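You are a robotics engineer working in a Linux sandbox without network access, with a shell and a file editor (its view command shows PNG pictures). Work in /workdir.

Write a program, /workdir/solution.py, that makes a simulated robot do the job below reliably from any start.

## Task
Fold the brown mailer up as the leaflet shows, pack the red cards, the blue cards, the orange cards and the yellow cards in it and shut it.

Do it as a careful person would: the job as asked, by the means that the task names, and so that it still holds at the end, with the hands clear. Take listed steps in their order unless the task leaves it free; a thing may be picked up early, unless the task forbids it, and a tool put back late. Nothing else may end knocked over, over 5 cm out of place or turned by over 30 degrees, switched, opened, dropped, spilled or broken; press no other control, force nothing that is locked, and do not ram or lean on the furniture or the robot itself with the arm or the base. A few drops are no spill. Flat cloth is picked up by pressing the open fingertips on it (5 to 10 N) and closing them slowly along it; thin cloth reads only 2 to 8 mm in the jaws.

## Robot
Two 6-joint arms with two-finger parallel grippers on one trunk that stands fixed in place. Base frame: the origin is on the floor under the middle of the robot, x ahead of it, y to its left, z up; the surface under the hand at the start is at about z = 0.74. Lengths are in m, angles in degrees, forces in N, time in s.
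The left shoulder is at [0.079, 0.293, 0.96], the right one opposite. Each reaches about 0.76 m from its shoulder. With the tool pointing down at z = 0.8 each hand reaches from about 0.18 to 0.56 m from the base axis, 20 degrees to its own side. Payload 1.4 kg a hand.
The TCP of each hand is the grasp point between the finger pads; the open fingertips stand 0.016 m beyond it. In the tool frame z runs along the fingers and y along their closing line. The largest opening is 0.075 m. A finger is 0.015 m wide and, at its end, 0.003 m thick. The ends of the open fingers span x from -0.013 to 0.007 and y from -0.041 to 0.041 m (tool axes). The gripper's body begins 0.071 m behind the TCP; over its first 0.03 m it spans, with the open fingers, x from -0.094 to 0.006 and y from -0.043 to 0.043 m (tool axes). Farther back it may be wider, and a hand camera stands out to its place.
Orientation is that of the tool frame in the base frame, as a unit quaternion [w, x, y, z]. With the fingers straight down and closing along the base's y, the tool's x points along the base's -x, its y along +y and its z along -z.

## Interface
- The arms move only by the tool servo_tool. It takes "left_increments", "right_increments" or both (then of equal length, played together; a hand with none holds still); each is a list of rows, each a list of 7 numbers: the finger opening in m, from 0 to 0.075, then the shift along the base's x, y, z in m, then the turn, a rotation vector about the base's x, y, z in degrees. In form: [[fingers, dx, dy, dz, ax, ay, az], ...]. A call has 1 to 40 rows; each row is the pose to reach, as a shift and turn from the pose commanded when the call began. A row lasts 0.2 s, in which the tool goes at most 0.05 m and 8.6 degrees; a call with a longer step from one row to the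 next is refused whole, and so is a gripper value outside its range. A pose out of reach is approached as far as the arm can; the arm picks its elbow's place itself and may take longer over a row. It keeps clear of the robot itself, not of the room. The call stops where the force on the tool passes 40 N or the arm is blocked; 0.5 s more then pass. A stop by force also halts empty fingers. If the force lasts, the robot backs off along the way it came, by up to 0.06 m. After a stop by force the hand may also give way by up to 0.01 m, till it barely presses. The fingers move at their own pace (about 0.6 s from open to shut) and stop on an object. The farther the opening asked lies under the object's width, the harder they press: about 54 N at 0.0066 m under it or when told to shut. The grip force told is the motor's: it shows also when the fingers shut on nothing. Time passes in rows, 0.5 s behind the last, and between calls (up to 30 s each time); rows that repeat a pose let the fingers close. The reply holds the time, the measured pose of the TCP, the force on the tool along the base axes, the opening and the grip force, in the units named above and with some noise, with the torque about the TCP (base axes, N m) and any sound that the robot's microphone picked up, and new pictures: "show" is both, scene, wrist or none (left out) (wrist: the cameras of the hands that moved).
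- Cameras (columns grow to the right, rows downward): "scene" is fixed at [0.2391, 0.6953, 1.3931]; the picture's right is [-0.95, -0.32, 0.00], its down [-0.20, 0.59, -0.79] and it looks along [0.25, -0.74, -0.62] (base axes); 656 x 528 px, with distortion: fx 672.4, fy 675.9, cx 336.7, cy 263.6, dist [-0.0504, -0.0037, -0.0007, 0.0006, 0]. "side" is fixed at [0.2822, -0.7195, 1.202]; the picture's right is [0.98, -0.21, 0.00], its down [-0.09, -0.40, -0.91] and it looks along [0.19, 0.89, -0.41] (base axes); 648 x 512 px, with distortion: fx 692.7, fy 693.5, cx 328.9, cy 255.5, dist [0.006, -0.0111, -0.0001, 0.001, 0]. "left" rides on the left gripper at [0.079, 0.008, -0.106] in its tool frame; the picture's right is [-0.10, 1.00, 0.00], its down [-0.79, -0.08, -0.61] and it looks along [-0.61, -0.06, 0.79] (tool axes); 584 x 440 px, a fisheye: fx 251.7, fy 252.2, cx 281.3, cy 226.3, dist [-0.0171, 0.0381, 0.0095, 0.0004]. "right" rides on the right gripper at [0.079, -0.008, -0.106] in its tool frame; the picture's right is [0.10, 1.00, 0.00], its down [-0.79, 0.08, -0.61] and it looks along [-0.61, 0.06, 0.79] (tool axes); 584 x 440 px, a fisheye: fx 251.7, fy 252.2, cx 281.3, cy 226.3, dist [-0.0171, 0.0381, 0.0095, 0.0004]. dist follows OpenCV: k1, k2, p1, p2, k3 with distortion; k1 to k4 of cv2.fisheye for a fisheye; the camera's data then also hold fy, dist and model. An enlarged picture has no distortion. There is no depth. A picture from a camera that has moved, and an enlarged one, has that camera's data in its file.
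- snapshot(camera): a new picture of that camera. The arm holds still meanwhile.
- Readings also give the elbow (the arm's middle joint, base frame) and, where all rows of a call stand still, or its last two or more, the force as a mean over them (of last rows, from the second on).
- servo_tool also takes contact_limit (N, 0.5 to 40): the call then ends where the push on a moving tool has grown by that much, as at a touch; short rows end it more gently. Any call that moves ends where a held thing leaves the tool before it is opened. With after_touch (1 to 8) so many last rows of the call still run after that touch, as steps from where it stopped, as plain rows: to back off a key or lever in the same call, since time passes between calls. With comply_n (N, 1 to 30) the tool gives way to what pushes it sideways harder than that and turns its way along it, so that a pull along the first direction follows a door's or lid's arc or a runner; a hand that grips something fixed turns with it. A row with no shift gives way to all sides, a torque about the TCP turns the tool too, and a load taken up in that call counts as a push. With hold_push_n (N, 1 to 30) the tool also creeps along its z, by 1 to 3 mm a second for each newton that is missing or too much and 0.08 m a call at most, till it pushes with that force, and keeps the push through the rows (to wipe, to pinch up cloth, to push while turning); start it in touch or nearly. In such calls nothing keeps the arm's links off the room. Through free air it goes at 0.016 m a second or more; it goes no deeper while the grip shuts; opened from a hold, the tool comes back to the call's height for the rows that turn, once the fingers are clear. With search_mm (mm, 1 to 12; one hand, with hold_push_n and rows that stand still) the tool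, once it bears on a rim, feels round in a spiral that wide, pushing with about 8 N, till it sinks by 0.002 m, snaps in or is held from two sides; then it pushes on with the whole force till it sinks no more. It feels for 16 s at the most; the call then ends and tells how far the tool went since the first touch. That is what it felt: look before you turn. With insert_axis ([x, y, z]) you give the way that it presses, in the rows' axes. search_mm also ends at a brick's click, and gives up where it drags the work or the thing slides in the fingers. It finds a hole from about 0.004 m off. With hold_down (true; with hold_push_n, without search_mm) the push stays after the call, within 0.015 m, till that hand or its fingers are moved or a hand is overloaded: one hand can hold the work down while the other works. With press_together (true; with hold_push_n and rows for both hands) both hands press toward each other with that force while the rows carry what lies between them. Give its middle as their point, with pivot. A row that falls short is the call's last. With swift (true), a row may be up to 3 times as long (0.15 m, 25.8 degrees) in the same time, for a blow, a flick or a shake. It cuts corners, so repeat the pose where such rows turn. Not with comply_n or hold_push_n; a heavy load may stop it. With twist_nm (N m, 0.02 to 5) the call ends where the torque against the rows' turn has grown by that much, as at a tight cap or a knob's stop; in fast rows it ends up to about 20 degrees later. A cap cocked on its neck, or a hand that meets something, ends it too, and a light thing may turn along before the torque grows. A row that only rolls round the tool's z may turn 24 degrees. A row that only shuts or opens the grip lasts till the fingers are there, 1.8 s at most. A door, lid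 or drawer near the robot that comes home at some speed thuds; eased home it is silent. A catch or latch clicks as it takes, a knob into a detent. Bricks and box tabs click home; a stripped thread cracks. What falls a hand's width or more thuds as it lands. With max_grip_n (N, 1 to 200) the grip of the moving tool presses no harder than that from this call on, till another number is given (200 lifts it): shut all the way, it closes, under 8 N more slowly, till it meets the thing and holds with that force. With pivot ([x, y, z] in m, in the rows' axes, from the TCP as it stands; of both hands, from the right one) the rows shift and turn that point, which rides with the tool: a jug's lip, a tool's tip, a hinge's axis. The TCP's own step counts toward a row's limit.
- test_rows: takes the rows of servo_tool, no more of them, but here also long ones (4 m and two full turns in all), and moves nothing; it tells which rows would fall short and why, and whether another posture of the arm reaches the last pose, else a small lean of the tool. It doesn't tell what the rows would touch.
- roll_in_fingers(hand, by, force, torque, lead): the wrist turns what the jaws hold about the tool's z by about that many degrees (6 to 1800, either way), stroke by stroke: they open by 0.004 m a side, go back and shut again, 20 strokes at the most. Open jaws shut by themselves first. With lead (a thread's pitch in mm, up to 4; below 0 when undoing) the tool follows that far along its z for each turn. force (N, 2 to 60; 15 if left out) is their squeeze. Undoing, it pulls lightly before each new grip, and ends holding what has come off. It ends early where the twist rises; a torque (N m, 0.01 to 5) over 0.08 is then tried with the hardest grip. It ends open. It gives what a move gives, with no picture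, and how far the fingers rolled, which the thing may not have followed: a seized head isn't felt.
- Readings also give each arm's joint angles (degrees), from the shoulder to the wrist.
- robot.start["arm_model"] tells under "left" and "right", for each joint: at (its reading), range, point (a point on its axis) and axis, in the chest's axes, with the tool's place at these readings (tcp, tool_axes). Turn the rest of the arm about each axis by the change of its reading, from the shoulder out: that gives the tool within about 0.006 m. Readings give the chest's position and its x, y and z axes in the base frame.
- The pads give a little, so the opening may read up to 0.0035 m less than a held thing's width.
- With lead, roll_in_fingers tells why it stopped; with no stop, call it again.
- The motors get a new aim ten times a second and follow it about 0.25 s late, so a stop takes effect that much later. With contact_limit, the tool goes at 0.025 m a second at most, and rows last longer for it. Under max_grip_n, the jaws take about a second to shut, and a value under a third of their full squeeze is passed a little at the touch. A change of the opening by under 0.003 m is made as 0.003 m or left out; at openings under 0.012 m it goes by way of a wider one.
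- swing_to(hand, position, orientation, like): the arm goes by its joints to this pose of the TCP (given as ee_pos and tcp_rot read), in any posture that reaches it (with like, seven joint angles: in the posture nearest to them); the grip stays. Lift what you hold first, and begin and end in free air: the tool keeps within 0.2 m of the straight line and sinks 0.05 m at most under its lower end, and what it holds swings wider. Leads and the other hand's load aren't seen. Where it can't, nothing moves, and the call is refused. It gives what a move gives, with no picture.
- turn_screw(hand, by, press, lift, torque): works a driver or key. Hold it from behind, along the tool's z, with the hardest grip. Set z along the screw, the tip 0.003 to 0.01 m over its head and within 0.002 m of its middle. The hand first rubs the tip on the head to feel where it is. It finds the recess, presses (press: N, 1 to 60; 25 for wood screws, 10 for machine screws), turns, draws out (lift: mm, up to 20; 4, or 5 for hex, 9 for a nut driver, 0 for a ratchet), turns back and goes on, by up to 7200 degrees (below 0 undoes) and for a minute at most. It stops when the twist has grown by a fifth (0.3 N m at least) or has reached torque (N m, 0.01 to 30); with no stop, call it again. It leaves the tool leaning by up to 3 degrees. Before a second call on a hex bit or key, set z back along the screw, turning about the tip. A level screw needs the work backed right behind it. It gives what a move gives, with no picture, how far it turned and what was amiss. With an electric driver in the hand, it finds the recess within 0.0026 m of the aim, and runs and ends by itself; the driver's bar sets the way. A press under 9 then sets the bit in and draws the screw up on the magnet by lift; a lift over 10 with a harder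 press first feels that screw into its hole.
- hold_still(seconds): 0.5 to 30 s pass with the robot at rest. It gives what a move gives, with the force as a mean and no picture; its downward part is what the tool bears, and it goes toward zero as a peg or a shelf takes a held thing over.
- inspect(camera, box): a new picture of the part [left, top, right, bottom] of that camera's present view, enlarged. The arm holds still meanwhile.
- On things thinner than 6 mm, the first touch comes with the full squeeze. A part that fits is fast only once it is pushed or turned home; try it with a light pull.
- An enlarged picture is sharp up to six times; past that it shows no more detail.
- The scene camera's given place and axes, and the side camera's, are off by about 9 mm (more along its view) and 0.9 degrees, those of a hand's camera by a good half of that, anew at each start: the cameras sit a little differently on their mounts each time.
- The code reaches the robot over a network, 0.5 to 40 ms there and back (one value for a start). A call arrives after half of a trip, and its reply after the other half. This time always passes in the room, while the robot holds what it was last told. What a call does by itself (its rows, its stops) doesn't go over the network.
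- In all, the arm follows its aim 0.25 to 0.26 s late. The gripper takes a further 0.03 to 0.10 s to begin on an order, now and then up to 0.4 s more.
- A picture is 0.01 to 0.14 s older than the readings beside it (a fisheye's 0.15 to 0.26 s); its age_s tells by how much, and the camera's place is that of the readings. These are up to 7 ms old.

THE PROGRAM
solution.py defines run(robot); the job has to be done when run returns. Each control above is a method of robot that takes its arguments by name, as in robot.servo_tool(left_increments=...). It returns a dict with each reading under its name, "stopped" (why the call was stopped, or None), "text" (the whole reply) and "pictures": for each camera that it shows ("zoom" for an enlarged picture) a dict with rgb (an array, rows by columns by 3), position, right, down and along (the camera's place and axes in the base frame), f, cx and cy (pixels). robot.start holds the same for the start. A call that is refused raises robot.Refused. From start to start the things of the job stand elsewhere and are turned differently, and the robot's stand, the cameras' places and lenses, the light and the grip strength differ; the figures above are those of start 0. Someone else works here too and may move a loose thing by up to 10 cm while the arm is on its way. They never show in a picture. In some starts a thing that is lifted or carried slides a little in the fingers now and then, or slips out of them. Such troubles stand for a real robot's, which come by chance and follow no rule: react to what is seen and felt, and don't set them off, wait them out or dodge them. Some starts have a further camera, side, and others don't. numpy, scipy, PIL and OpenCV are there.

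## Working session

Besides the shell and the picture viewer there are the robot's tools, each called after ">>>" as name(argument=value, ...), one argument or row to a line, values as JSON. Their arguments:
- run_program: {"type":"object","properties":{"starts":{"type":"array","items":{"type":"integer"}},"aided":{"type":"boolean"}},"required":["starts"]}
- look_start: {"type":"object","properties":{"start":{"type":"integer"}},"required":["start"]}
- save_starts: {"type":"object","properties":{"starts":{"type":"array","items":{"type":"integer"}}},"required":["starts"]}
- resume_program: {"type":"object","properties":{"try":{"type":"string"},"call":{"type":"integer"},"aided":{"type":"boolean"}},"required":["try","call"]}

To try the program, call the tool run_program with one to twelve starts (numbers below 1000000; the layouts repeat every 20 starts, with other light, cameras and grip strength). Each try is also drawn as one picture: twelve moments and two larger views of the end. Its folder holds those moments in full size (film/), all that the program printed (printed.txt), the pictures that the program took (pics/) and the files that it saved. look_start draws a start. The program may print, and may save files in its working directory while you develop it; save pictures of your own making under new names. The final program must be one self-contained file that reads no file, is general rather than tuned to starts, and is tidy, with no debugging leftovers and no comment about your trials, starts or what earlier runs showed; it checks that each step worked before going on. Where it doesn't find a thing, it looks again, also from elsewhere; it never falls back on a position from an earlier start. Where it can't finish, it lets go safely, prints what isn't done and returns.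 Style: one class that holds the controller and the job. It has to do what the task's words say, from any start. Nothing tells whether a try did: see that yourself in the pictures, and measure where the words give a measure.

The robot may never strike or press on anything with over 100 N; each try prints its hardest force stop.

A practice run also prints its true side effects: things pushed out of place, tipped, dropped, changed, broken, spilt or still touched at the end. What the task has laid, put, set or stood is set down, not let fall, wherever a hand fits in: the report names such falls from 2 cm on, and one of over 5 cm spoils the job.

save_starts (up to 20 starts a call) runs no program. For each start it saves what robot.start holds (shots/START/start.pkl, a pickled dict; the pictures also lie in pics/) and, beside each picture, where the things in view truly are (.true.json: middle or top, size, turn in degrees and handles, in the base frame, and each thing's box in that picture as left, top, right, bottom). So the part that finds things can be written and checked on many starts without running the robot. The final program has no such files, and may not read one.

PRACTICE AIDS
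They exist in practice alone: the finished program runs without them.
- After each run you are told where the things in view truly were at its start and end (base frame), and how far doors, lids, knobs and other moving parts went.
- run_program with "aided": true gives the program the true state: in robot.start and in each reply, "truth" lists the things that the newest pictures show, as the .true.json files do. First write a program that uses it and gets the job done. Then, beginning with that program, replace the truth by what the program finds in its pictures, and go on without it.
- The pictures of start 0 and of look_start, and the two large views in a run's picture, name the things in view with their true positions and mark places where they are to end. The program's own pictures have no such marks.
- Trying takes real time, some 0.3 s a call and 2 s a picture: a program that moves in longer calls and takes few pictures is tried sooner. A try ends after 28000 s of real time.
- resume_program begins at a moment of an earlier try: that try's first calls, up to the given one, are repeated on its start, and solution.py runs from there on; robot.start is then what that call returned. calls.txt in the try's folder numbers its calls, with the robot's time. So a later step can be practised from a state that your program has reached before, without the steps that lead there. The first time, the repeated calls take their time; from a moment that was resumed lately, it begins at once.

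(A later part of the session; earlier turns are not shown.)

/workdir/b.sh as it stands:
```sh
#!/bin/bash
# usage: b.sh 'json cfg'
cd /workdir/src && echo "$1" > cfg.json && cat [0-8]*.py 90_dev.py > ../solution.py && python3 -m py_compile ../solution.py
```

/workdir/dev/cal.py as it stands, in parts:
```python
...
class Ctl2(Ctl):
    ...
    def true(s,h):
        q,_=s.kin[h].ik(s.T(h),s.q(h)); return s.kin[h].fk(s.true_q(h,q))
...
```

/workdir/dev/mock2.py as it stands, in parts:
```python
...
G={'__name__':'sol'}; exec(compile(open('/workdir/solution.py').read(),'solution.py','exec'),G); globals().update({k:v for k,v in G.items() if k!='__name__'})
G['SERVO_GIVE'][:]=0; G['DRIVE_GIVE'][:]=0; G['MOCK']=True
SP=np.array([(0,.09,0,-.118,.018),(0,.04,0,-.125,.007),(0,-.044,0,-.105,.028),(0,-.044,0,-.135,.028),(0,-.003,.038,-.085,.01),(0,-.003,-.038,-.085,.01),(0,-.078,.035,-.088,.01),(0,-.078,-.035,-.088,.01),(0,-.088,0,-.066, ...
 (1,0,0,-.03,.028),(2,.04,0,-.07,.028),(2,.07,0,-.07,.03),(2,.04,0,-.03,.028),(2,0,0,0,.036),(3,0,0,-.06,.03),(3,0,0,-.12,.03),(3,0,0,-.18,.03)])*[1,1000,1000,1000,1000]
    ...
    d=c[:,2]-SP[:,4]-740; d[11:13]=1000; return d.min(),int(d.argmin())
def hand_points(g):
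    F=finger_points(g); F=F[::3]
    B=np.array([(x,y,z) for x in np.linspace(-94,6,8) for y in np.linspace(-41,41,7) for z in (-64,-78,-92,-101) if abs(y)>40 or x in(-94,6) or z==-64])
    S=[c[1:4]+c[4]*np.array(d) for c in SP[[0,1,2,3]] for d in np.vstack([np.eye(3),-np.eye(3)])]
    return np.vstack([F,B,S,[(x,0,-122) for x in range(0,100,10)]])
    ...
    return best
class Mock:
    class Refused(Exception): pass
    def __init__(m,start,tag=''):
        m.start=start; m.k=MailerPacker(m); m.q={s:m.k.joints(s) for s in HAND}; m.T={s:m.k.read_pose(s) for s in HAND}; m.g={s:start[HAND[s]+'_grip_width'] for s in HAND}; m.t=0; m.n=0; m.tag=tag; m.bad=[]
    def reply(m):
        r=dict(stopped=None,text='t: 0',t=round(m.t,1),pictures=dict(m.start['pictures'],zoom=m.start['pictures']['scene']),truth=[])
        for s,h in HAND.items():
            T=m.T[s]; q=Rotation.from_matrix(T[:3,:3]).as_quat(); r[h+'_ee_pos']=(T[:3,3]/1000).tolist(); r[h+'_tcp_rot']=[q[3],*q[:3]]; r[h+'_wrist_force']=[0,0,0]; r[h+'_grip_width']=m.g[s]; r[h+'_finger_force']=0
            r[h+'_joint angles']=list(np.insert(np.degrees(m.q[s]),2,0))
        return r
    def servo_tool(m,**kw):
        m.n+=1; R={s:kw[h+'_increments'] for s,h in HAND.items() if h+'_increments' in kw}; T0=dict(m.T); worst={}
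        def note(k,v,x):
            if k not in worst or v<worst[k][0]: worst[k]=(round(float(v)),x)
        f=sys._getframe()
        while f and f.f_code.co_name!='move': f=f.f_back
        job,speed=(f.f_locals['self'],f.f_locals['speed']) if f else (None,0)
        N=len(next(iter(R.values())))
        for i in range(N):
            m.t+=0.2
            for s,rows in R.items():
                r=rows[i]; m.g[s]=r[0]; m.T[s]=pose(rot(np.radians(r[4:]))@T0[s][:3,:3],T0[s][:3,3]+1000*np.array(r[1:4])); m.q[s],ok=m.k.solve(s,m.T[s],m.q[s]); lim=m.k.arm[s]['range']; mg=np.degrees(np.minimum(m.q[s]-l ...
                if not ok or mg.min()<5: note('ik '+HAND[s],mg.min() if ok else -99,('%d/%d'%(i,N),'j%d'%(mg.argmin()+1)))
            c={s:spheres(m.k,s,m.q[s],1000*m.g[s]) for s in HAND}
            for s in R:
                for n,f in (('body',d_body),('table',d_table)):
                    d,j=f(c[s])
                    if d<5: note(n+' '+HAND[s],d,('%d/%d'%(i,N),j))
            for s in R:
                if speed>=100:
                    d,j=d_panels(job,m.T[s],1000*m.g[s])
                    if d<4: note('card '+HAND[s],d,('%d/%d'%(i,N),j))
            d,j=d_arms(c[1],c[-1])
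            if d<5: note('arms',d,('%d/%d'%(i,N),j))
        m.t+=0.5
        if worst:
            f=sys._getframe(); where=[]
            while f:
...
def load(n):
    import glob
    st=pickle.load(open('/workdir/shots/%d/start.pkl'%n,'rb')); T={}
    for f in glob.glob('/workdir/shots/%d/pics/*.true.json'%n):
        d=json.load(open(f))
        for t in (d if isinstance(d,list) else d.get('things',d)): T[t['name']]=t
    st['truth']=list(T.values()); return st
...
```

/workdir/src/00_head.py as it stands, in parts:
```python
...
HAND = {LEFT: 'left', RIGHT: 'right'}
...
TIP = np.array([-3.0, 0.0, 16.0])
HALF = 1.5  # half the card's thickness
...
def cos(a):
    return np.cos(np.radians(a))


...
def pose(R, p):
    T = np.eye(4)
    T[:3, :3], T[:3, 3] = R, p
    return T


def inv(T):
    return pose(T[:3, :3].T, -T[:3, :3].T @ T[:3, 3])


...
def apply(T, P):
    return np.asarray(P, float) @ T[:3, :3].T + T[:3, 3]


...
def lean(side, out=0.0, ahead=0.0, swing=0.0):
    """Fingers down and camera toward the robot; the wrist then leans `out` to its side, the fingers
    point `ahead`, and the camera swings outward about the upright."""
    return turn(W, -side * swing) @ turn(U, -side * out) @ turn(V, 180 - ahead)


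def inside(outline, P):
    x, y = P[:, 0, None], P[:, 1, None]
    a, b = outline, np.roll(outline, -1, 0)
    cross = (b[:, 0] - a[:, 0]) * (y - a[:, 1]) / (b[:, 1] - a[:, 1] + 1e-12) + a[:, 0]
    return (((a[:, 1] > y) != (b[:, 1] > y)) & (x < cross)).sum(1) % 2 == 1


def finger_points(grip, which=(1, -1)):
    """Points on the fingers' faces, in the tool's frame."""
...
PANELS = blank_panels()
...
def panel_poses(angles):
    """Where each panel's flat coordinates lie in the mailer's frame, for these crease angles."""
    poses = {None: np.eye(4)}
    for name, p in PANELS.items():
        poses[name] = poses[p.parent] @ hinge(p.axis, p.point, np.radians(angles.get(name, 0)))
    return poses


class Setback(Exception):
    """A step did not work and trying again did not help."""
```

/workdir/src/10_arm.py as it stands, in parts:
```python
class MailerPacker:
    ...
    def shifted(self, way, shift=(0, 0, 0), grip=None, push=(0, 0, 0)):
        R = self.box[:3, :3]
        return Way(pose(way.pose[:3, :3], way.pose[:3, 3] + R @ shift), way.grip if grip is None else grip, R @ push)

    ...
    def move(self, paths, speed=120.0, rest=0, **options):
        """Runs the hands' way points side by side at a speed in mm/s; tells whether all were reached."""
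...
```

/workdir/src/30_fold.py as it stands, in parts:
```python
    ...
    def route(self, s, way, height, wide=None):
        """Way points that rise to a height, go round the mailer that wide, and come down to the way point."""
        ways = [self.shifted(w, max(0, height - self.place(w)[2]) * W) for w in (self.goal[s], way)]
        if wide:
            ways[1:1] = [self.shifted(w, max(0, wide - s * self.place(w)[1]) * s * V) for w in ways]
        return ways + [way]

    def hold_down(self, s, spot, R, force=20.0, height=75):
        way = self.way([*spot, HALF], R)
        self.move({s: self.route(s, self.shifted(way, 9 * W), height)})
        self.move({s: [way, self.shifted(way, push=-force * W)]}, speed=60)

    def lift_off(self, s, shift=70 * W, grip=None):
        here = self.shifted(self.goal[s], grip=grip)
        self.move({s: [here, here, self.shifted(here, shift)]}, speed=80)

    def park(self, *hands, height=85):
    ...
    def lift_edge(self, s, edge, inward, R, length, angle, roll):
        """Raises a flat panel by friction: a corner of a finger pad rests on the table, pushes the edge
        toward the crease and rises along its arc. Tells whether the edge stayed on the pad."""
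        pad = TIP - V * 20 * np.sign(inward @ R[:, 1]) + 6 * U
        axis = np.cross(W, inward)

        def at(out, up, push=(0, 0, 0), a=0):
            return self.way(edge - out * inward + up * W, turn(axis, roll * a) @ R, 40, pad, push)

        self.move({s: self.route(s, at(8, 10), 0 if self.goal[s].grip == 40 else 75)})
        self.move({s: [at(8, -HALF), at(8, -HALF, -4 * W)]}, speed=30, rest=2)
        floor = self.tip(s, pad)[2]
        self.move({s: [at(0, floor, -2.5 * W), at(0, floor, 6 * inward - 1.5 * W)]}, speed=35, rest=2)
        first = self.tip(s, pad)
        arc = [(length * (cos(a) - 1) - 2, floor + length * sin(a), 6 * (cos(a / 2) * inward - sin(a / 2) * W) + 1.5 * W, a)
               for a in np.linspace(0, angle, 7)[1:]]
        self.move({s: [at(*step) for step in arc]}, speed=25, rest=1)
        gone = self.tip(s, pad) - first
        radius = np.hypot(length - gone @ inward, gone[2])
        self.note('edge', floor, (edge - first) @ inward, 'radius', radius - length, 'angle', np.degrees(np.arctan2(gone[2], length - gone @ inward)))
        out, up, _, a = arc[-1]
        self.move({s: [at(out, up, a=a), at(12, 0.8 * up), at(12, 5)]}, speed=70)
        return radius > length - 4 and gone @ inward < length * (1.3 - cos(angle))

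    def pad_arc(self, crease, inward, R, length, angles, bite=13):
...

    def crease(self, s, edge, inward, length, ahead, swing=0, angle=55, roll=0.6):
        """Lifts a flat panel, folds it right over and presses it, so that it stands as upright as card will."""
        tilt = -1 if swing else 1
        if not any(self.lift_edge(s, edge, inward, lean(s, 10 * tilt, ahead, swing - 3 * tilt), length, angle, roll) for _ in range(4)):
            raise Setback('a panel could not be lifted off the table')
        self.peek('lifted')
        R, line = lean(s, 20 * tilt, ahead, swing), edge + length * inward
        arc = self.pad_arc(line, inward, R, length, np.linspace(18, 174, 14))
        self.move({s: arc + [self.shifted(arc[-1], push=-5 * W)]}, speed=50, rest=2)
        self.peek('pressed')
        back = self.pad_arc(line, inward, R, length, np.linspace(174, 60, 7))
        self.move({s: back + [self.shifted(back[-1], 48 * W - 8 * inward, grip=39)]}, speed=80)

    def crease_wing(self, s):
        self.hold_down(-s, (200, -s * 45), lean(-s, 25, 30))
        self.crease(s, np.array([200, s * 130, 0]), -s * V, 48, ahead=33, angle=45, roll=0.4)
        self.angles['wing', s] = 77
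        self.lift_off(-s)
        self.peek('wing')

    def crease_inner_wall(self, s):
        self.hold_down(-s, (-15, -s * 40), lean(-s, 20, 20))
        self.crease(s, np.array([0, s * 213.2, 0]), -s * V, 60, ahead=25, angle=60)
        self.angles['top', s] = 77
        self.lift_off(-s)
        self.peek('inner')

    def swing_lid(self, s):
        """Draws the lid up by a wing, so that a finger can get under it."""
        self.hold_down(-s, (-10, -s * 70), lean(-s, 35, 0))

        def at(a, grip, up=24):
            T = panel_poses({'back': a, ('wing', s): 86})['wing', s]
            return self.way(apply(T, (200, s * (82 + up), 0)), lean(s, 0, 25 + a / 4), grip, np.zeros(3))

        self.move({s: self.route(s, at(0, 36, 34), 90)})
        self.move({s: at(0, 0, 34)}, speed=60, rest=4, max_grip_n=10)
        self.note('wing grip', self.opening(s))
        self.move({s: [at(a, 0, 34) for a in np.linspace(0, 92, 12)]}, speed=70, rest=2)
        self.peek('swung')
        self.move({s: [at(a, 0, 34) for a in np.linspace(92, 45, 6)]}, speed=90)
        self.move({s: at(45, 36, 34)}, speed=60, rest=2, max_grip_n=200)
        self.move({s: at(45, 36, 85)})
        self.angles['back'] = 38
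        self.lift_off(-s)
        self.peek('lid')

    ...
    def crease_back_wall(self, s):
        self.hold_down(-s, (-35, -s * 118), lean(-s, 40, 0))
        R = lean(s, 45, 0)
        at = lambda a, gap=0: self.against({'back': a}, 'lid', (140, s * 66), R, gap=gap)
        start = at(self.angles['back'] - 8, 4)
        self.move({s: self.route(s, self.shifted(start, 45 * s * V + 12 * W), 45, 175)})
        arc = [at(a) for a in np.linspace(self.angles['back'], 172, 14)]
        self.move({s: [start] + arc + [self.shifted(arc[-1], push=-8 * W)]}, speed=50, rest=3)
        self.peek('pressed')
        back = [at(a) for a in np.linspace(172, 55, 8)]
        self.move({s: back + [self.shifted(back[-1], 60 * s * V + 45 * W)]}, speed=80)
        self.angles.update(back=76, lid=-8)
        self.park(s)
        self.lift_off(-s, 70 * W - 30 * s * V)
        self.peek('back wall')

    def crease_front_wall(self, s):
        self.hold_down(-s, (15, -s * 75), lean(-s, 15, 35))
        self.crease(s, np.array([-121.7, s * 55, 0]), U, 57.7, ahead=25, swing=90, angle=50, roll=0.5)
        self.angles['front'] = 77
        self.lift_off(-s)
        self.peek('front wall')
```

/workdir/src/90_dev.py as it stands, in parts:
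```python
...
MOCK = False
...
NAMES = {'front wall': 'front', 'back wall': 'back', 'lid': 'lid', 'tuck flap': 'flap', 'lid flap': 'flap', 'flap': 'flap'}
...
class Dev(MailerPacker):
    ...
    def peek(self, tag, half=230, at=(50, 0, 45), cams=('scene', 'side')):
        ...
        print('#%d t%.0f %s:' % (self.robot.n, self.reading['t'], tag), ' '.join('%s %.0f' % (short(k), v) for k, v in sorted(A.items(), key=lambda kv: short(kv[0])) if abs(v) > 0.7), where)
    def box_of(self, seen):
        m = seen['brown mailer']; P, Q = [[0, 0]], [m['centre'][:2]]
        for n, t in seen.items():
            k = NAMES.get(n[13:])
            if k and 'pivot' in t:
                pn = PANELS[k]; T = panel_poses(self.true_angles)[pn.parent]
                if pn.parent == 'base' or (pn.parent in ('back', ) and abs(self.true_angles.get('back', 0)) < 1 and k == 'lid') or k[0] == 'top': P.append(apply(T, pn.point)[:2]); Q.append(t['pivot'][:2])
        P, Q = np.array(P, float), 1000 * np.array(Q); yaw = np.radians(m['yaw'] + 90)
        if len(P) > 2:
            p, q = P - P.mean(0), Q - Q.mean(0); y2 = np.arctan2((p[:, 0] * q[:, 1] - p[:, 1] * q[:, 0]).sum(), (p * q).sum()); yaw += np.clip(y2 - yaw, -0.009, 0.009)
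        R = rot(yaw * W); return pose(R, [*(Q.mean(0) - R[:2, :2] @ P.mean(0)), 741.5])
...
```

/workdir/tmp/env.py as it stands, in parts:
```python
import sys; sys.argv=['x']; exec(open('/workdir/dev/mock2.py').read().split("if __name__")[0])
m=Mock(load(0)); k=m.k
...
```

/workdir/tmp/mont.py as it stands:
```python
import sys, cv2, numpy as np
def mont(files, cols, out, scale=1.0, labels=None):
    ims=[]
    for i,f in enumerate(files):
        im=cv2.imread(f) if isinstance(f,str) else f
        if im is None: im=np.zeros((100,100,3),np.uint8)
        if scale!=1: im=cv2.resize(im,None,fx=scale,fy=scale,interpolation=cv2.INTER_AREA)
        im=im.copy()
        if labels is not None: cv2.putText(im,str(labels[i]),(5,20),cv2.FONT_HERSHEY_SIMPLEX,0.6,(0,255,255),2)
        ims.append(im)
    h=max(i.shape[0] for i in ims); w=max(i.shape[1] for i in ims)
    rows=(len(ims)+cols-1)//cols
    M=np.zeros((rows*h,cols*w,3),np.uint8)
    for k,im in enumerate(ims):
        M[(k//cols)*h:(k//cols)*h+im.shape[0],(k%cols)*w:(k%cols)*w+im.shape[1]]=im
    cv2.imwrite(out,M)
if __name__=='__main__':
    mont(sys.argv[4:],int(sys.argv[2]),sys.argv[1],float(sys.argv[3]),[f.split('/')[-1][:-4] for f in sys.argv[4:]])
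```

```bash
cd /workdir; cut -c1-200 runs/025_start14/printed.txt | head -50; ls runs/025_start14/pics | grep zoom.png | tr '\n' ' '
```

```text
edge -3.0 -3.4 radius -11.3 angle 102.4
edge -3.2 -3.4 radius -0.0 angle 45.0
#14 t32 lifted: wR 18 off [-0.2  0.   0. ] 0.1 tilt 0
#17 t38 pressed: wR 172 off [-0.1 -0.   0. ] -0.0 tilt 0
#21 t44 wing: wR 92 off [0.6 0.2 0. ] -0.2 tilt 0
edge -3.5 -2.7 radius 0.4 angle 47.7
#30 t58 lifted: wL 19 wR 82 off [0.6 0.1 0. ] -0.2 tilt 0
#33 t63 pressed: wL 172 wR 82 off [0.6 0.2 0. ] -0.2 tilt 0
#37 t69 wing: wL 92 wR 81 off [-0.1 -0.   0. ] -0.0 tilt 0
== checkpoint wings call 37
wing grip 2.6
#44 t86 swung: back 71 beR 1 feR 1 lid 4 oR 1 wL 88 off [-9.4  2.6  0. ] 5.0 tilt 0
#50 t94 lid: back 28 beR 1 feR 1 oR 1 wL 90 off [-5.3  1.7  0. ] 2.0 tilt 0
#52 t94 locate: back 28 beR 1 feR 1 oR 1 wL 90 off [-5.3  1.7  0. ] 2.0 tilt 0
== checkpoint lid call 52
#58 t102 locate: beR 1 feR 1 off [ 1.7 -5.1  0. ] 0.1 tilt 0
#64 t118 pressed: back 142 beL -10 beR -10 feR 1 wL 90 wR 81 off [-9.9  2.9  0. ] 3.7 tilt 0
#69 t128 back wall: beL -1 beR -1 feR 1 wL 90 wR 81 off [-11.9   2.8   0. ] 4.6 tilt 0
#71 t128 locate: beL -1 beR -1 feR 1 wL 90 wR 81 off [-11.9   2.8   0. ] 4.6 tilt 0
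== checkpoint back call 71
NOTE 73 ["left hand out of reach, approached as far as the arm can: row 4 (row 4: the arm would meet the robot's body; short by 0.006 m and 1.0 degrees)"]
edge 0.2 -5.0 radius 0.6 angle 60.9
#80 t146 lifted: back 70 beL -1 beR -1 tR 17 off [0.2 1.  0. ] -0.0 tilt 0
#83 t151 pressed: back 70 beR -1 feR 1 iR 26 tR 154 off [0.2 1.  0. ] -0.0 tilt 0
NOTE 85 ["left hand out of reach, approached as far as the arm can: row 3 (row 3: the arm would meet the robot's body; short by 0.014 m and 0.0 degrees)"]
#87 t155 inner: back 70 beL -1 beR -1 iR 10 tR 83 off [0.2 1.  0. ] -0.0 tilt 0
NOTE 89 ["right hand out of reach, approached as far as the arm can: row 5 (row 5: the arm would meet the robot's body; short by 0.005 m and 1.0 degrees)"]
NOTE 90 ["left hand out of reach, approached as far as the arm can: row 1 (row 1: the arm would meet the robot's body; short by 0.012 m and 0.0 degrees)"]
NOTE 91 ["left hand out of reach, approached as far as the arm can: row 29 (row 29: the arm would meet the robot's body; short by 0.004 m and 1.0 degrees)"]
NOTE 92 ["left hand out of reach, approached as far as the arm can: row 1 (row 1: the arm would meet the robot's body; short by 0.008 m and 3.0 degrees)"]
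edge -3.2 -24.5 radius 46.1 angle 17.3
NOTE 94 ["left hand out of reach, approached as far as the arm can: row 5 (row 5: the arm would meet the robot's body; short by 0.007 m and 5.0 degrees)"]
#96 t174 lifted: back 70 beR -1 feR 1 iR 10 tR 83 off [0.2 2.3 0. ] 0.0 tilt 0
#99 t181 pressed: back 70 feR 1 iR 10 tR 83 off [0.2 2.4 0. ] 0.0 tilt 0
#103 t186 inner: beL -1 beR -1 feR 1 iR 10 tR 83 off [-22.6 -17.1   0. ] -0.8 tilt 0
#105 t186 locate: beL -1 beR -1 feR 1 iR 10 tR 83 off [-22.6 -17.1   0. ] -0.8 tilt 0
== checkpoint inner call 105
NOTE 106 ["right hand out of reach, approached as far as the arm can: row 4 (row 4: the arm would meet the robot's body; short by 0.017 m and 6.0 degrees)"]
NOTE 107 ["right hand out of reach, approached as far as the arm can: row 1 (row 1: the arm would meet the robot's body; short by 0.009 m and 3.0 degrees)"]
NOTE 108 ["left hand out of reach, approached as far as the arm can: row 13 (row 13: the arm would meet the robot's body; short by 0.011 m and 6.0 degrees)"]
NOTE 109 ["left hand out of reach, approached as far as the arm can: row 1 (row 1: the arm would meet the robot's body; short by 0.006 m and 1.0 degrees)"]
edge 60.6 -29.0 radius -9.6 angle 53.9
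NOTE 112 ["left hand out of reach, approached as far as the arm can: row 11 (row 11: the arm would meet the robot's body; short by 0.012 m and 0.0 degrees)"]
NOTE 113 ["left hand out of reach, approached as far as the arm can: row 2 (row 2: the arm would meet the robot's body; short by 0.02 m and 0.0 degrees)"]
NOTE 114 ["left hand out of reach, approached as far as the arm can: row 1 (row 1: the arm would meet the robot's body; short by 0.006 m and 0.0 degrees)"]
edge 27.9 -28.9 radius -10.4 angle 54.2
NOTE 117 ["left hand out of reach, approached as far as the arm can: row 8 (row 8: the arm would meet the robot's body; short by 0.009 m and 0.0 degrees)"]
NOTE 118 ["left hand out of reach, approached as far as the arm can: row 3 (row 3: the arm would meet the robot's body; short by 0.007 m and 0.0 degrees)"]
NOTE 119 ["left hand out of reach, approached as far as the arm can: row 2 (row 2: the arm would meet the robot's body; short by 0.004 m and 0.0 degrees)"]
edge 7.1 -30.7 radius -10.4 angle 55.6
018_zoom.png 019_zoom.png 022_zoom.png 023_zoom.png 027_zoom.png 028_zoom.png 038_zoom.png 039_zoom.png 042_zoom.png 043_zoom.png 047_zoom.png 048_zoom.png 056_zoom.png 057_zoom.png 063_zoom.png 064_zoom.png 065_zoom.png 066_zoom.png 072_zoom.png 073_zoom.png 081_zoom.png 082_zoom.png 087_zoom.png 088_zoom.png 089_zoom.png 090_zoom.png 100_zoom.png 101_zoom.png 104_zoom.png 105_zoom.png 108_zoom.png 109_zoom.png 119_zoom.png 120_zoom.png 122_zoom.png 123_zoom.png 127_zoom.png 128_zoom.png 129_zoom.png 130_zoom.png 
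```

View /workdir/runs/025_start14/film.png

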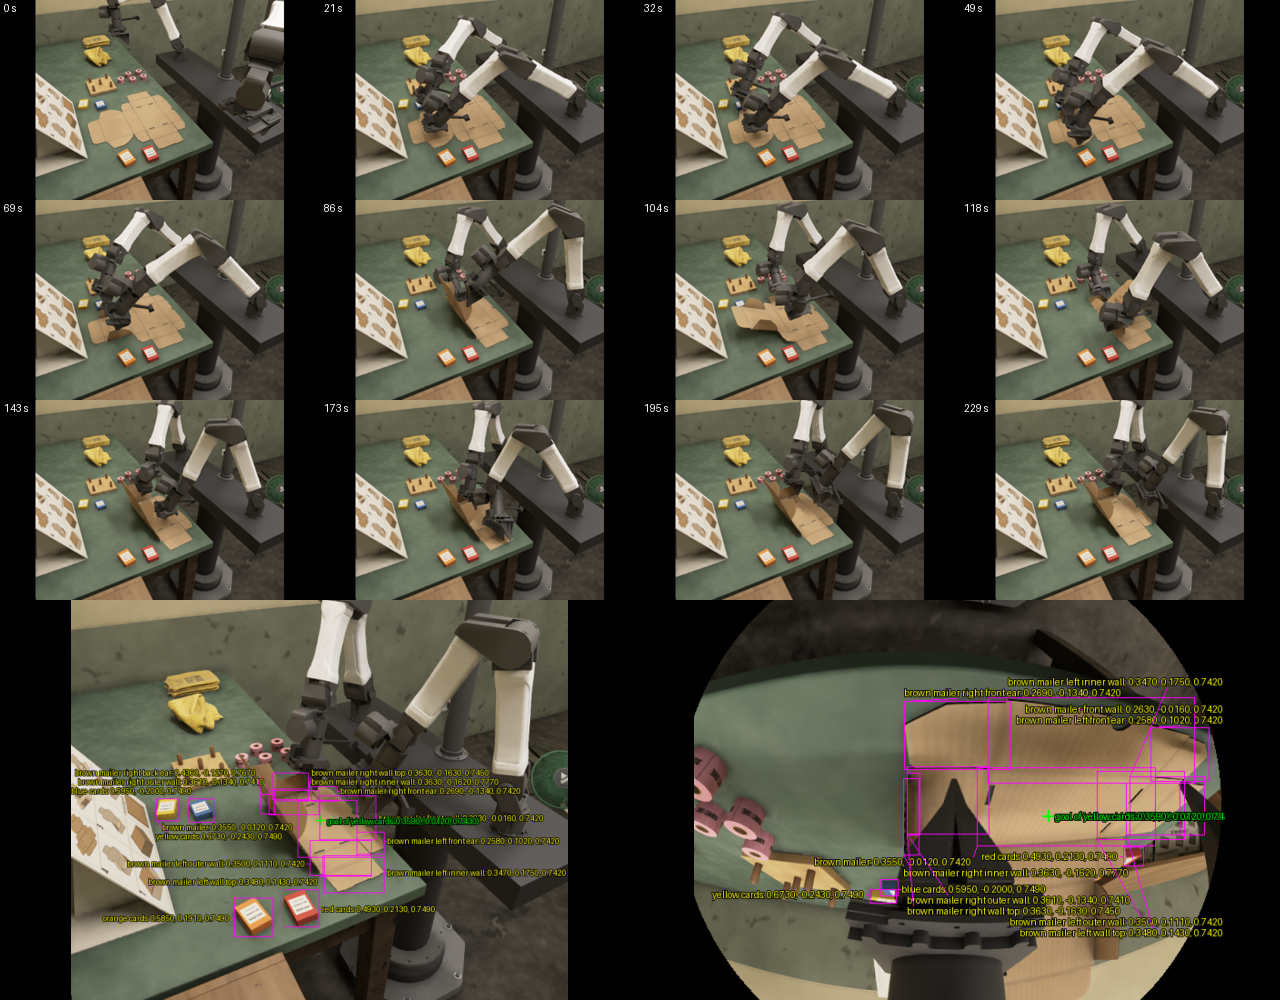

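```bash
cd /workdir; python3 tmp/mont.py tmp/m1.png 3 0.72 runs/025_start14/pics/0{56,57,81,82,89,90}_zoom.png; grep -h -o '"range[^]]*]' shots/14/pics/*.true.json | sort | uniq -c; python3 -c "
import json;d=json.load(open('shots/14/pics/000_scene.true.json'));print([t for t in d if 'lid' in t['name']][:1] if isinstance(d,list) else d)" | cut -c1-700
```

```text
{'time_s': 0.0, 'things': [{'name': 'brown mailer', 'centre': [0.387, -0.012, 0.741], 'size': [0.186, 0.128, 0.003], 'yaw': -91.0, 'tilt': 0, 'foot_top_z': [0.74, 0.743], 'box': [256, 269, 360, 347]}, {'name': 'red cards', 'centre': [0.493, 0.213, 0.749], 'size': [0.045, 0.068, 0.018], 'yaw': 0.0, 'tilt': 0, 'foot_top_z': [0.74, 0.758], 'box': [280, 382, 327, 431]}, {'name': 'brown mailer inside', 'top': [0.391, -0.012, 0.743], 'size': [0.142, 0.101], 'yaw': -91.0}, {'name': 'blue cards', 'centre': [0.595, -0.2, 0.749], 'size': [0.045, 0.068, 0.018], 'yaw': 2.0, 'tilt': 0, 'foot_top_z': [0.74, 0.758], 'box': [155, 262, 188, 293]}, {'name': 'orange cards', 'centre': [0.585, 0.191, 0.749], 'si
```

View /workdir/tmp/m1.png

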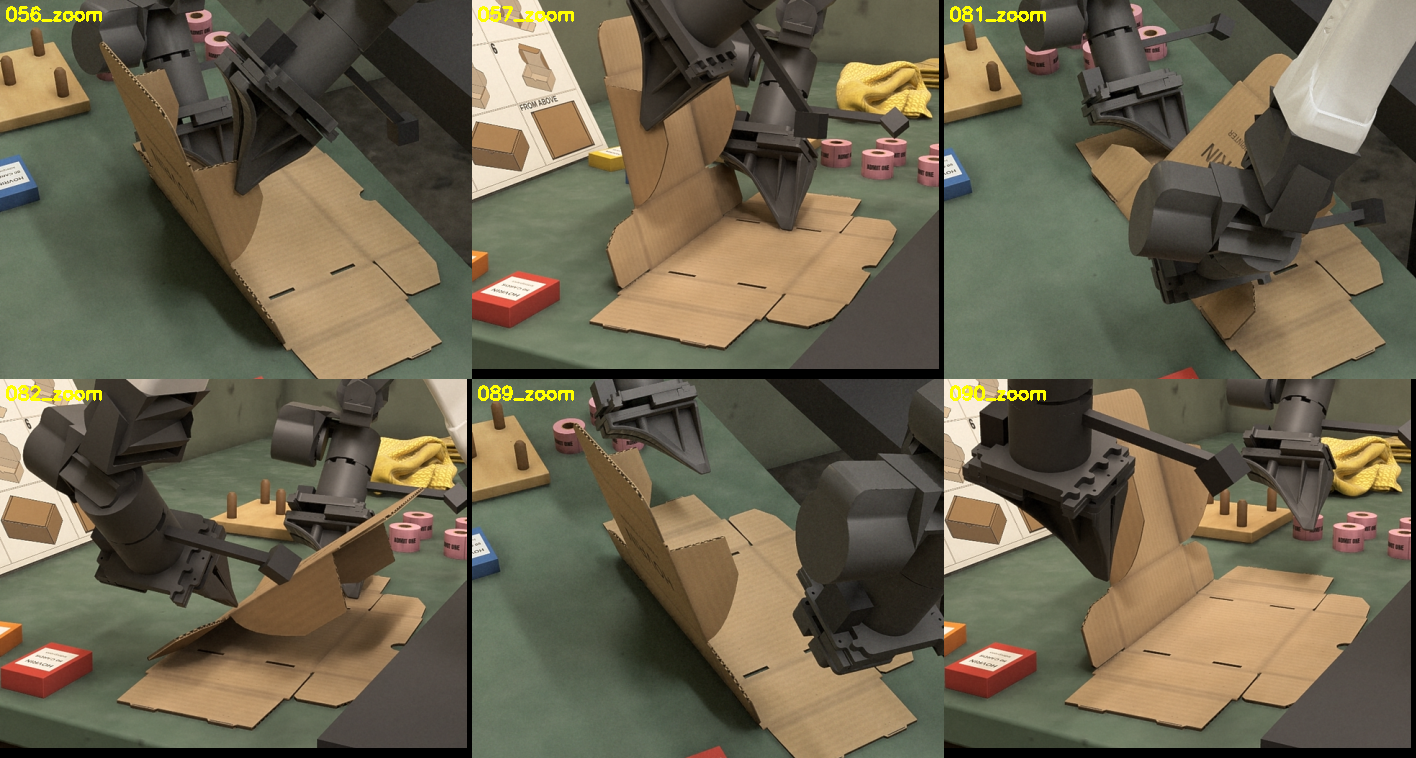

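```bash
cd /workdir; python3 - <<'E'
p='/workdir/dev/mock2.py'; s=open(p).read()
a=s.index("def hand_points"); b=s.index("class Mock:")
s=s[:a]+'''import functools
@functools.lru_cache(200)
def hand_points(g):
    """points with radii, tool frame"""
    F=finger_points(g).reshape(4,-1,7,3)[:,::3].reshape(-1,3)
    B=np.array([(x,y,z) for x in np.linspace(-94,6,9) for y in np.linspace(-41,41,8) for z in (-64,-74,-84) if abs(y)>40 or x in(-94,6) or z==-64])
    R=np.array([(x,k*(g/2+23),-60) for x in np.linspace(-92,3,8) for k in (1,-1)])
    P=np.vstack([F,B,R]); P=np.c_[P,np.zeros(len(P))]
    return np.vstack([P,SP[[0,2,3,14],1:],[(x,0,-124,6) for x in range(0,90,10)],[(-44,0,z,30) for z in (-160,-185)]])
def poly_dist(outline,Q):
    a=outline; d=np.roll(outline,-1,0)-a; t=np.clip(((Q[:,None,:2]-a)*d).sum(-1)/((d*d).sum(-1)+1e-9),0,1)
    e=np.linalg.norm(Q[:,None,:2]-a-t[...,None]*d,axis=-1).min(1); e[inside(outline,Q)]=0
    return np.hypot(e,Q[:,2])-1.5
def clearance(T,g,angles,skip=(),tipfree=0):
    H=hand_points(round(g)); H=H[H[:,2]<16-tipfree+.01]; P=apply(T,H[:,:3]); best=(99,None)
    for n,X in panel_poses(angles).items():
        if n is None or n in skip or abs(X[2,2]-1)<1e-3 and abs(X[2,3])<1: continue
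        Q=apply(inv(X),P); near=np.abs(Q[:,2])-H[:,3]<best[0]
        if not near.any(): continue
        d=poly_dist(PANELS[n].outline,Q[near])-H[near,3]; i=d.argmin()
        if d[i]<best[0]: best=(d[i],(n,tuple(H[near][i,:3].round().astype(int).tolist())))
    return best
def d_panels(job,T,g): return clearance(inv(job.box)@T,g,job.angles)
'''+s[b:]
s=s.replace("G['SERVO_GIVE'][:]=0; G['DRIVE_GIVE'][:]=0; G['MOCK']=True","G['DRIVE_GIVE'][:]=0; G['MOCK']=True")
s=s.replace("            T=m.T[s]; q=Rotation","            T=m.T[s] if s not in m.held else m.held[s]; q=Rotation").replace("m.bad=[]","m.bad=[]; m.held={}")
s=s.replace("        N=len(next","""        pushing={s:any(np.abs(w.push).max()>0 for w in f.f_locals['paths'][s]) for s in R} if f else {}
        for s in R:
            m.held.pop(s,None)
            if f and np.abs(job.goal[s].push).max()>0: m.held[s]=job.goal[s].pose
        N=len(next""")
s=s.replace("if d<5: note(n+' '+HAND[s]","if d<(28 if n=='body' else -999 if pushing.get(s) else 5): note(n+' '+HAND[s]")
s=s.replace("if speed>=100:","if speed>=100 and not pushing[s]:")
open(p,'w').write(s)

p='/workdir/src/30_fold.py'; s=open(p).read()
s=s.replace('''    def hold_down(self, s, spot, R, force=20.0, height=75):
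        way = self.way([*spot, HALF], R)
        self.move({s: self.route(s, self.shifted(way, 9 * W), height)})
''','''    def hold_down(self, s, spot, R, span=0, force=20.0):
        way = self.way([*spot, HALF], R, span, TIP + 6 * U)
        self.move({s: self.route(s, self.shifted(way, 9 * W), 75)})
''')
s=s.replace("self.hold_down(-s, (-15, -s * 40), lean(-s, 20, 20))","self.hold_down(-s, (-5, -s * 75), lean(-s, 0, 30, 90), 60)")
s=s.replace("self.hold_down(-s, (-10, -s * 70), lean(-s, 35, 0))","self.hold_down(-s, (15, -s * 80), lean(-s, 0, 38, 90), 64)")
s=s.replace("self.hold_down(-s, (-35, -s * 118), lean(-s, 40, 0))","self.hold_down(-s, (-30, -s * 132), lean(-s, 0, 40, 90), 54)")
s=s.replace("self.hold_down(-s, (15, -s * 75), lean(-s, 15, 35))","self.hold_down(-s, (18, -s * 80), lean(-s, 0, 28, 90), 40)")
s=s.replace("np.linspace(self.angles['back'], 172, 14)]","np.linspace(self.angles['back'], 150, 12)]").replace("np.linspace(172, 55, 8)","np.linspace(150, 55, 7)").replace("update(back=76, lid=-8)","update(back=70)")
s=s.replace("""        self.move({s: [start] + arc + [self.shifted(arc[-1], push=-8 * W)]}, speed=50, rest=3)
        self.peek('pressed')
""","""        self.move({s: [start] + arc + [self.shifted(arc[-1], push=-4 * W)]}, speed=50, rest=3)
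        self.peek('pressed')
        self.robot.hold_still(seconds=15)
        self.peek('dwelt')
""")
s=s.replace("ahead, swing=0, angle=55, roll=0.6):","ahead, swing=0, angle=55, roll=0.6, most=174):").replace("np.linspace(18, 174, 14)","np.linspace(18, most, 14)").replace("np.linspace(174, 60, 7)","np.linspace(most, 60, 7)").replace("angle=50, roll=0.5)","angle=50, roll=0.5, most=152)").replace("self.angles['front'] = 77","self.angles['front'] = 70")
s=s.replace("self.angles['back'] = 38","self.angles['back'] = 32").replace("self.angles['wing', s] = 77","self.angles['wing', s] = 82").replace("self.angles['top', s] = 77","self.angles.update({('top', s): 78, ('inner', s): 9})")
s=s.replace("ahead=25, angle=60)","ahead=22, angle=60)")
open(p,'w').write(s)
E
./b.sh '{"cal":14,"resume":["025_start14","wings"],"before":["j.crease_wing(RIGHT)","j.crease_wing(LEFT)"],"steps":["j.swing_lid(LEFT)","j.locate()","@lid","j.slide(pose(np.eye(3),[395,10,j.box[2,3]]))","j.locate()","j.crease_back_wall(LEFT)","j.locate()","@back","j.crease_inner_wall(RIGHT)","j.crease_inner_wall(LEFT)","j.locate()","@inner","j.crease_front_wall(LEFT)","j.locate()","j.park(1,-1)","j.locate()","@front"]}'; time python3 dev/mock2.py 14
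```

```text
dry run done: 72 calls 204 s!! 14 call 11 ['crease_wing:376', 'hold_down:315'] {'card right': (4, ('5/6', (('wing', -1), (-8, -19, -39))))}
!! 14 call 62 ['crease_front_wall:440', 'hold_down:315'] {'card right': (0, ('3/5', (('wing', -1), (-28, -43, -57))))}

real	0m2.498s
user	0m2.513s
sys	0m0.091s
```

```bash
cd /workdir; python3 - <<'E'
p='/workdir/src/30_fold.py'; s=open(p).read()
s=s.replace('''        self.move({s: self.route(s, self.shifted(way, 9 * W), 75)})
        self.move({s: [way, self''','''        self.move({s: self.route(s, self.shifted(way, 16 * W - 25 * U), 75) + [self.shifted(way, 9 * W)]})
        self.move({s: [way, self''')
s=s.replace('''    def lift_off(self, s, shift=70 * W, grip=None):
        here = self.shifted(self.goal[s], grip=grip)
        self.move({s: [here, here, self.shifted(here, shift)]}, speed=80)
''','''    def lift_off(self, s):
        here = self.shifted(self.goal[s])
        self.move({s: [here, here, self.shifted(here, 12 * W)]}, speed=80)
        self.move({s: [self.shifted(here, 18 * W - 25 * U), self.shifted(here, 75 * W - 25 * U)]})
''').replace("self.lift_off(-s, 70 * W - 30 * s * V)","self.lift_off(-s)")
open(p,'w').write(s)
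E
./b.sh "$(cat src/cfg.json)"; python3 dev/mock2.py 14
```

```text
dry run done: 79 calls 212 s!! 14 call 12 ['crease_wing:377', 'hold_down:315'] {'card right': (4, ('8/9', (('wing', -1), (-8, -19, -39))))}
!! 14 call 68 ['crease_front_wall:441', 'hold_down:315'] {'card right': (0, ('6/7', (('wing', -1), (-28, -43, -57))))}
```

>>> resume_program(
  try="025_start14",
  call=37,
  aided=true,
)

```text
start 14: the program crashed; ended at 237 s after 78 calls; force stops 0; side effects: mailer is still touched; mailer left inner is still touched; picture: runs/026_start14/film.png
truly, at the start (base frame, m): brown mailer middle [0.387, -0.012, 0.741], turned -91.0 degrees; red cards middle [0.493, 0.213, 0.749], turned 0.0 degrees; brown mailer inside top [0.391, -0.012, 0.743], turned -91.0 degrees; blue cards middle [0.595, -0.2, 0.749], turned 2.0 degrees; orange cards middle [0.585, 0.191, 0.749], turned 10.0 degrees; yellow cards middle [0.673, -0.243, 0.749], turned -17.0 degrees; pink ticket roll middle [0.288, -0.433, 0.755], turned -65.0 degrees; pink ticket roll middle [0.36, -0.432, 0.755], turned -15.0 degrees; pink ticket roll middle [0.422, -0.388, 0.755], turned 10.0 degrees; pink ticket roll middle [0.284, -0.36, 0.755], turned -90.0 degrees; pink ticket roll middle [0.356, -0.358, 0.755], turned -40.0 degrees; peg stand middle [0.547, -0.39, 0.767], turned -90.0 degrees; brown mailer right inner wall middle [0.384, -0.198, 0.741], turned to 0.0 degrees (shut 90.0, open 0.0); brown mailer left inner wall middle [0.391, 0.175, 0.741], turned to 0.0 degrees (shut 90.0, open 0.0); brown mailer right wall top middle [0.385, -0.167, 0.741], turned to 0.0 degrees (shut 90.0, open 0.0); brown mailer left wall top middle [0.39, 0.143, 0.741], turned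 to 0.0 degrees (shut 90.0, open 0.0)
truly, at the end (base frame, m): brown mailer middle [0.395, 0.01, 0.741], turned -86.0 degrees; red cards middle [0.493, 0.213, 0.749], turned 0.0 degrees; brown mailer inside top [0.399, 0.01, 0.743], turned -86.0 degrees; blue cards middle [0.595, -0.2, 0.749], turned 2.0 degrees; orange cards middle [0.585, 0.191, 0.749], turned 10.0 degrees; yellow cards middle [0.673, -0.243, 0.749], turned -17.0 degrees; brown mailer left inner wall middle [0.383, 0.193, 0.756], turned to -1.5 degrees (shut 90.0, open 0.0); brown mailer right outer wall middle [0.403, -0.112, 0.742], turned to 0.0 degrees (shut 90.0, open 0.0); brown mailer left wall top middle [0.385, 0.164, 0.743], turned to 25.2 degrees (shut 90.0, open 0.0); brown mailer right wall top middle [0.405, -0.142, 0.745], turned to 83.3 degrees (shut 90.0, open 0.0); brown mailer right inner wall middle [0.405, -0.141, 0.777], turned to 8.2 degrees (shut 90.0, open 0.0); brown mailer right back ear middle [0.476, -0.104, 0.768], turned to -1.2 degrees (shut 90.0, open 0.0); brown mailer left outer wall middle [0.387, 0.132, 0.741], turned to -0.0 degrees (shut 90.0, open 0.0); brown mailer right front ear middle [0.311, -0.114, 0.742], turned to 1.1 degrees (shut 90.0, open 0.0); brown mailer back wall middle [0.468, 0.015, 0.769], turned to 71.7 degrees (shut 90.0, open 0.0); brown mailer left back ear middle [0.461, 0.133, 0.768], turned to -1.0 degrees (shut 90.0, open 0.0)
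truly, parts that move: brown mailer right inner wall turns from 90 (shut) to 0 (open) degrees: 0 at the start, -0.5 to 22.8 on the way, 8.2 at the end; brown mailer left inner wall turns from 90 (shut) to 0 (open) degrees: 0 at the start, -3.6 to 13.2 on the way, -1.5 at the end; brown mailer right wall top turns from 90 (shut) to 0 (open) degrees: 0 at the start, 0 to 154.8 on the way, 83.3 at the end; brown mailer left wall top turns from 90 (shut) to 0 (open) degrees: 0 at the start, 0 to 81.1 on the way, 25.2 at the end; brown mailer lid turns from 90 (shut) to 0 (open) degrees: -0 at the start, -0.3 to 10.7 on the way, 1.4 at the end; brown mailer left lid wing turns from 90 (shut) to 0 (open) degrees: 0 at the start, 0 to 172 on the way, 90.4 at the end; brown mailer tuck flap turns from 90 (shut) to 0 (open) degrees: -0 at the start, -0 to 0.1 on the way, 0.1 at the end; brown mailer back wall turns from 90 (shut) to 0 (open) degrees: -0 at the start, -0 to 136.3 on the way, 71.7 at the end
wing grip 2.6
#44 t87 swung: back 59 feR 2 lid 11 oR 2 wL 85 off [-19.9   4.1   0. ] 10.2 tilt 2
#51 t96 lid: back 25 beR 1 feR 1 wL 90 off [-15.9   2.8   0. ] 7.9 tilt 0
#53 t96 locate: back 25 beR 1 feR 1 wL 90 off [-15.9   2.8   0. ] 7.9 tilt 0
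== checkpoint lid call 53
#59 t105 locate: beR 1 feR 1 off [-3.7 -1.9  0. ] 1.7 tilt 0
#65 t123 pressed: back 136 beL -2 beR -2 feR 1 wL 90 wR 74 off [-6.1  1.9  0. ] 2.4 tilt 0
#68 t123 dwelt: back 136 beL -3 beR -3 feR 1 wL 90 wR 74 off [-6.3  1.9  0. ] 2.4 tilt 0
#74 t149 back wall: beL -1 beR -1 feR 1 wL 90 wR 74 off [-6.2  1.9  0. ] 2.3 tilt 0
#76 t149 locate: beL -1 beR -1 feR 1 wL 90 wR 74 off [-6.2  1.9  0. ] 2.3 tilt 0
== checkpoint back call 76
edge -0.2 -3.8 radius 0.9 angle 61.9
#85 t170 lifted: back 74 beL -1 beR -1 tR 18 off [0.7 0.1 0. ] -0.2 tilt 0
#88 t175 pressed: beL -1 beR -1 feR 1 iR 23 tR 155 off [ 0.6 -0.   0. ] -0.2 tilt 0
#93 t181 inner: beL -1 beR -1 iR 8 tR 83 wL 90 wR 92 off [ 0.6 -0.   0. ] -0.2 tilt 0
edge -0.6 -0.4 radius -14.9 angle 89.7
edge -0.8 -2.6 radius -4.2 angle 70.3
edge -0.7 -8.0 radius -12.6 angle 73.7
edge -0.6 -18.3 radius -11.8 angle 62.4
Traceback (most recent call last):
  File "solution.py", line 521, in run
    else: exec(step, env)
          ~~~~^^^^^^^^^^^
  File "<string>", line 1, in <module>
  File "solution.py", line 385, in crease_inner_wall
    self.crease(s, np.array([0, s * 213.2, 0]), -s * V, 60, ahead=22, angle=60)
    ~~~~~~~~~~~^^^^^^^^^^^^^^^^^^^^^^^^^^^^^^^^^^^^^^^^^^^^^^^^^^^^^^^^^^^^^^^^
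  File "solution.py", line 367, in crease
    raise Setback('a panel could not be lifted off the table')
<run_path>.Setback: a panel could not be lifted off the table
```

```bash
cd /workdir; python3 - <<'E'
p='/workdir/src/30_fold.py'; s=open(p).read()
s=s.replace("self.hold_down(-s, (15, -s * 80), lean(-s, 0, 38, 90), 64)","self.hold_down(-s, (2, -s * 134), lean(-s, 0, 40, 90), 56)")
s=s.replace("self.hold_down(-s, (-30, -s * 132), lean(-s, 0, 40, 90), 54)","self.hold_down(-s, (-35, -s * 134), lean(-s, 0, 40, 90), 48)")
s=s.replace("self.hold_down(-s, (18, -s * 80), lean(-s, 0, 28, 90), 40)","self.hold_down(-s, (10, -s * 88), lean(-s, 0, 30, 90), 30)")
s=s.replace("def crease(self, s, edge,","def crease(self, s, name, edge,")
s=s.replace("""        if not any(self.lift_edge(s, edge, inward, lean(s, 10 * tilt, ahead, swing - 3 * tilt), length, angle, roll) for _ in range(4)):
            raise Setback('a panel could not be lifted off the table')
        self.peek('lifted')
""","""        for _ in range(4):
            self.lift_edge(s, edge, inward, lean(s, 10 * tilt, ahead, swing - 3 * tilt), length, angle, roll)
            if self.measure(name) > 11:
                break
        else:
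            raise Setback('a panel could not be lifted off the table')
""")
s=s.replace("        return radius > length - 4 and gone @ inward < length * (1.3 - cos(angle))\n","")
s=s.replace("self.crease(s, np.array([200","self.crease(s, ('wing', s), np.array([200").replace("self.crease(s, np.array([0,","self.crease(s, ('top', s), np.array([0,").replace("self.crease(s, np.array([-121","self.crease(s, 'front', np.array([-121")
s=s.replace("np.linspace(self.angles['back'], 150, 12)","np.linspace(self.angles['back'], 158, 12)").replace("np.linspace(150, 55, 7)","np.linspace(158, 55, 7)").replace("seconds=15","seconds=25").replace("update(back=70)","update(back=76)")
s=s.replace("""        self.peek('pressed')
        back = self.pad_arc""","""        self.peek('pressed')
        if dwell:
            self.robot.hold_still(seconds=dwell)
        back = self.pad_arc""").replace("most=174):","most=174, dwell=0):").replace("most=152)","most=156, dwell=25)")
open(p,'w').write(s)
p='/workdir/src/90_dev.py'; s=open(p).read()
s=s.replace("    def box_of(","""    def measure(self, name):
        if MOCK: return 45
        self.true_angles.pop(name, None); self.peek('measure')
        if name not in self.true_angles:
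            for h in HAND.values():
                for t in self.robot.snapshot(camera=h).get('truth') or []:
                    if 'now' in t: self.true_angles[NAMES.get(t['name'][13:], t['name'])] = t['now']
        return self.true_angles.get(name, 45)
    def box_of(""")
open(p,'w').write(s)
E
./b.sh "$(cat src/cfg.json)"; python3 dev/mock2.py 14
cat > tmp/c1.py <<'E'
exec(open('/workdir/dev/mock2.py').read().split("if __name__")[0])
def T(place,R,pt=TIP+6*U): return pose(R,np.array(place)-R@pt)
A={('wing',1):82,('wing',-1):82}
for a in (60,92,110,136,150):
    print(a,clearance(T((2,-134,1.5),lean(-1,0,40,90)),56,{**A,'back':a}),clearance(T((-35,-134,1.5),lean(-1,0,40,90)),48,{**A,'back':a}))
A.update({'back':76,('top',1):80,('top',-1):80,('inner',1):9,('inner',-1):9})
for a in (0,140,150): print(a,clearance(T((10,-88,1.5),lean(-1,0,30,90)),30,{**A,'front':a}))
E
python3 tmp/c1.py
```

```text
dry run done: 80 calls 212 s
60 (np.float64(30.467323382173127), (('wing', -1), (-85, -51, -48))) (np.float64(67.40847720864011), (('wing', -1), (-85, -47, -48)))
92 (np.float64(17.431936109990026), (('back ear', -1), (-14, -43, -30))) (np.float64(17.619191027876838), (('wing', -1), (-85, -47, -48)))
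110 (np.float64(4.826247623370643), (('back ear', -1), (-33, -39, -20))) (np.float64(19.02255506896303), (('wing', -1), (-85, -24, -48)))
136 (np.float64(-1.495860183624771), (('back ear', -1), (-2, -35, -11))) (np.float64(22.574640519849936), (('wing', -1), (-85, 24, -48)))
150 (np.float64(-1.081733150673486), (('back ear', -1), (-14, -32, 10))) (np.float64(22.327915239424303), (('back ear', -1), (-20, -30, -2)))
0 (np.float64(-0.9026501992713748), (('wing', -1), (-44, -41, -64)))
140 (np.float64(-0.9026501992713748), (('wing', -1), (-44, -41, -64)))
150 (np.float64(-0.9026501992713748), (('wing', -1), (-44, -41, -64)))!! 14 call 12 ['crease_wing:381', 'hold_down:315'] {'card right': (4, ('8/9', (('wing', -1), (-8, -19, -39))))}
!! 14 call 46 ['crease_inner_wall:388', 'hold_down:315'] {'card left': (4, ('18/19', (('wing', 1), (-28, 53, -57))))}
!! 14 call 57 ['crease_inner_wall:388', 'hold_down:315'] {'card right': (4, ('18/19', (('wing', -1), (-28, -53, -57))))}
!! 14 call 68 ['crease_front_wall:445', 'hold_down:315'] {'card right': (-1, ('6/7', (('wing', -1), (-44, -41, -64))))}
```

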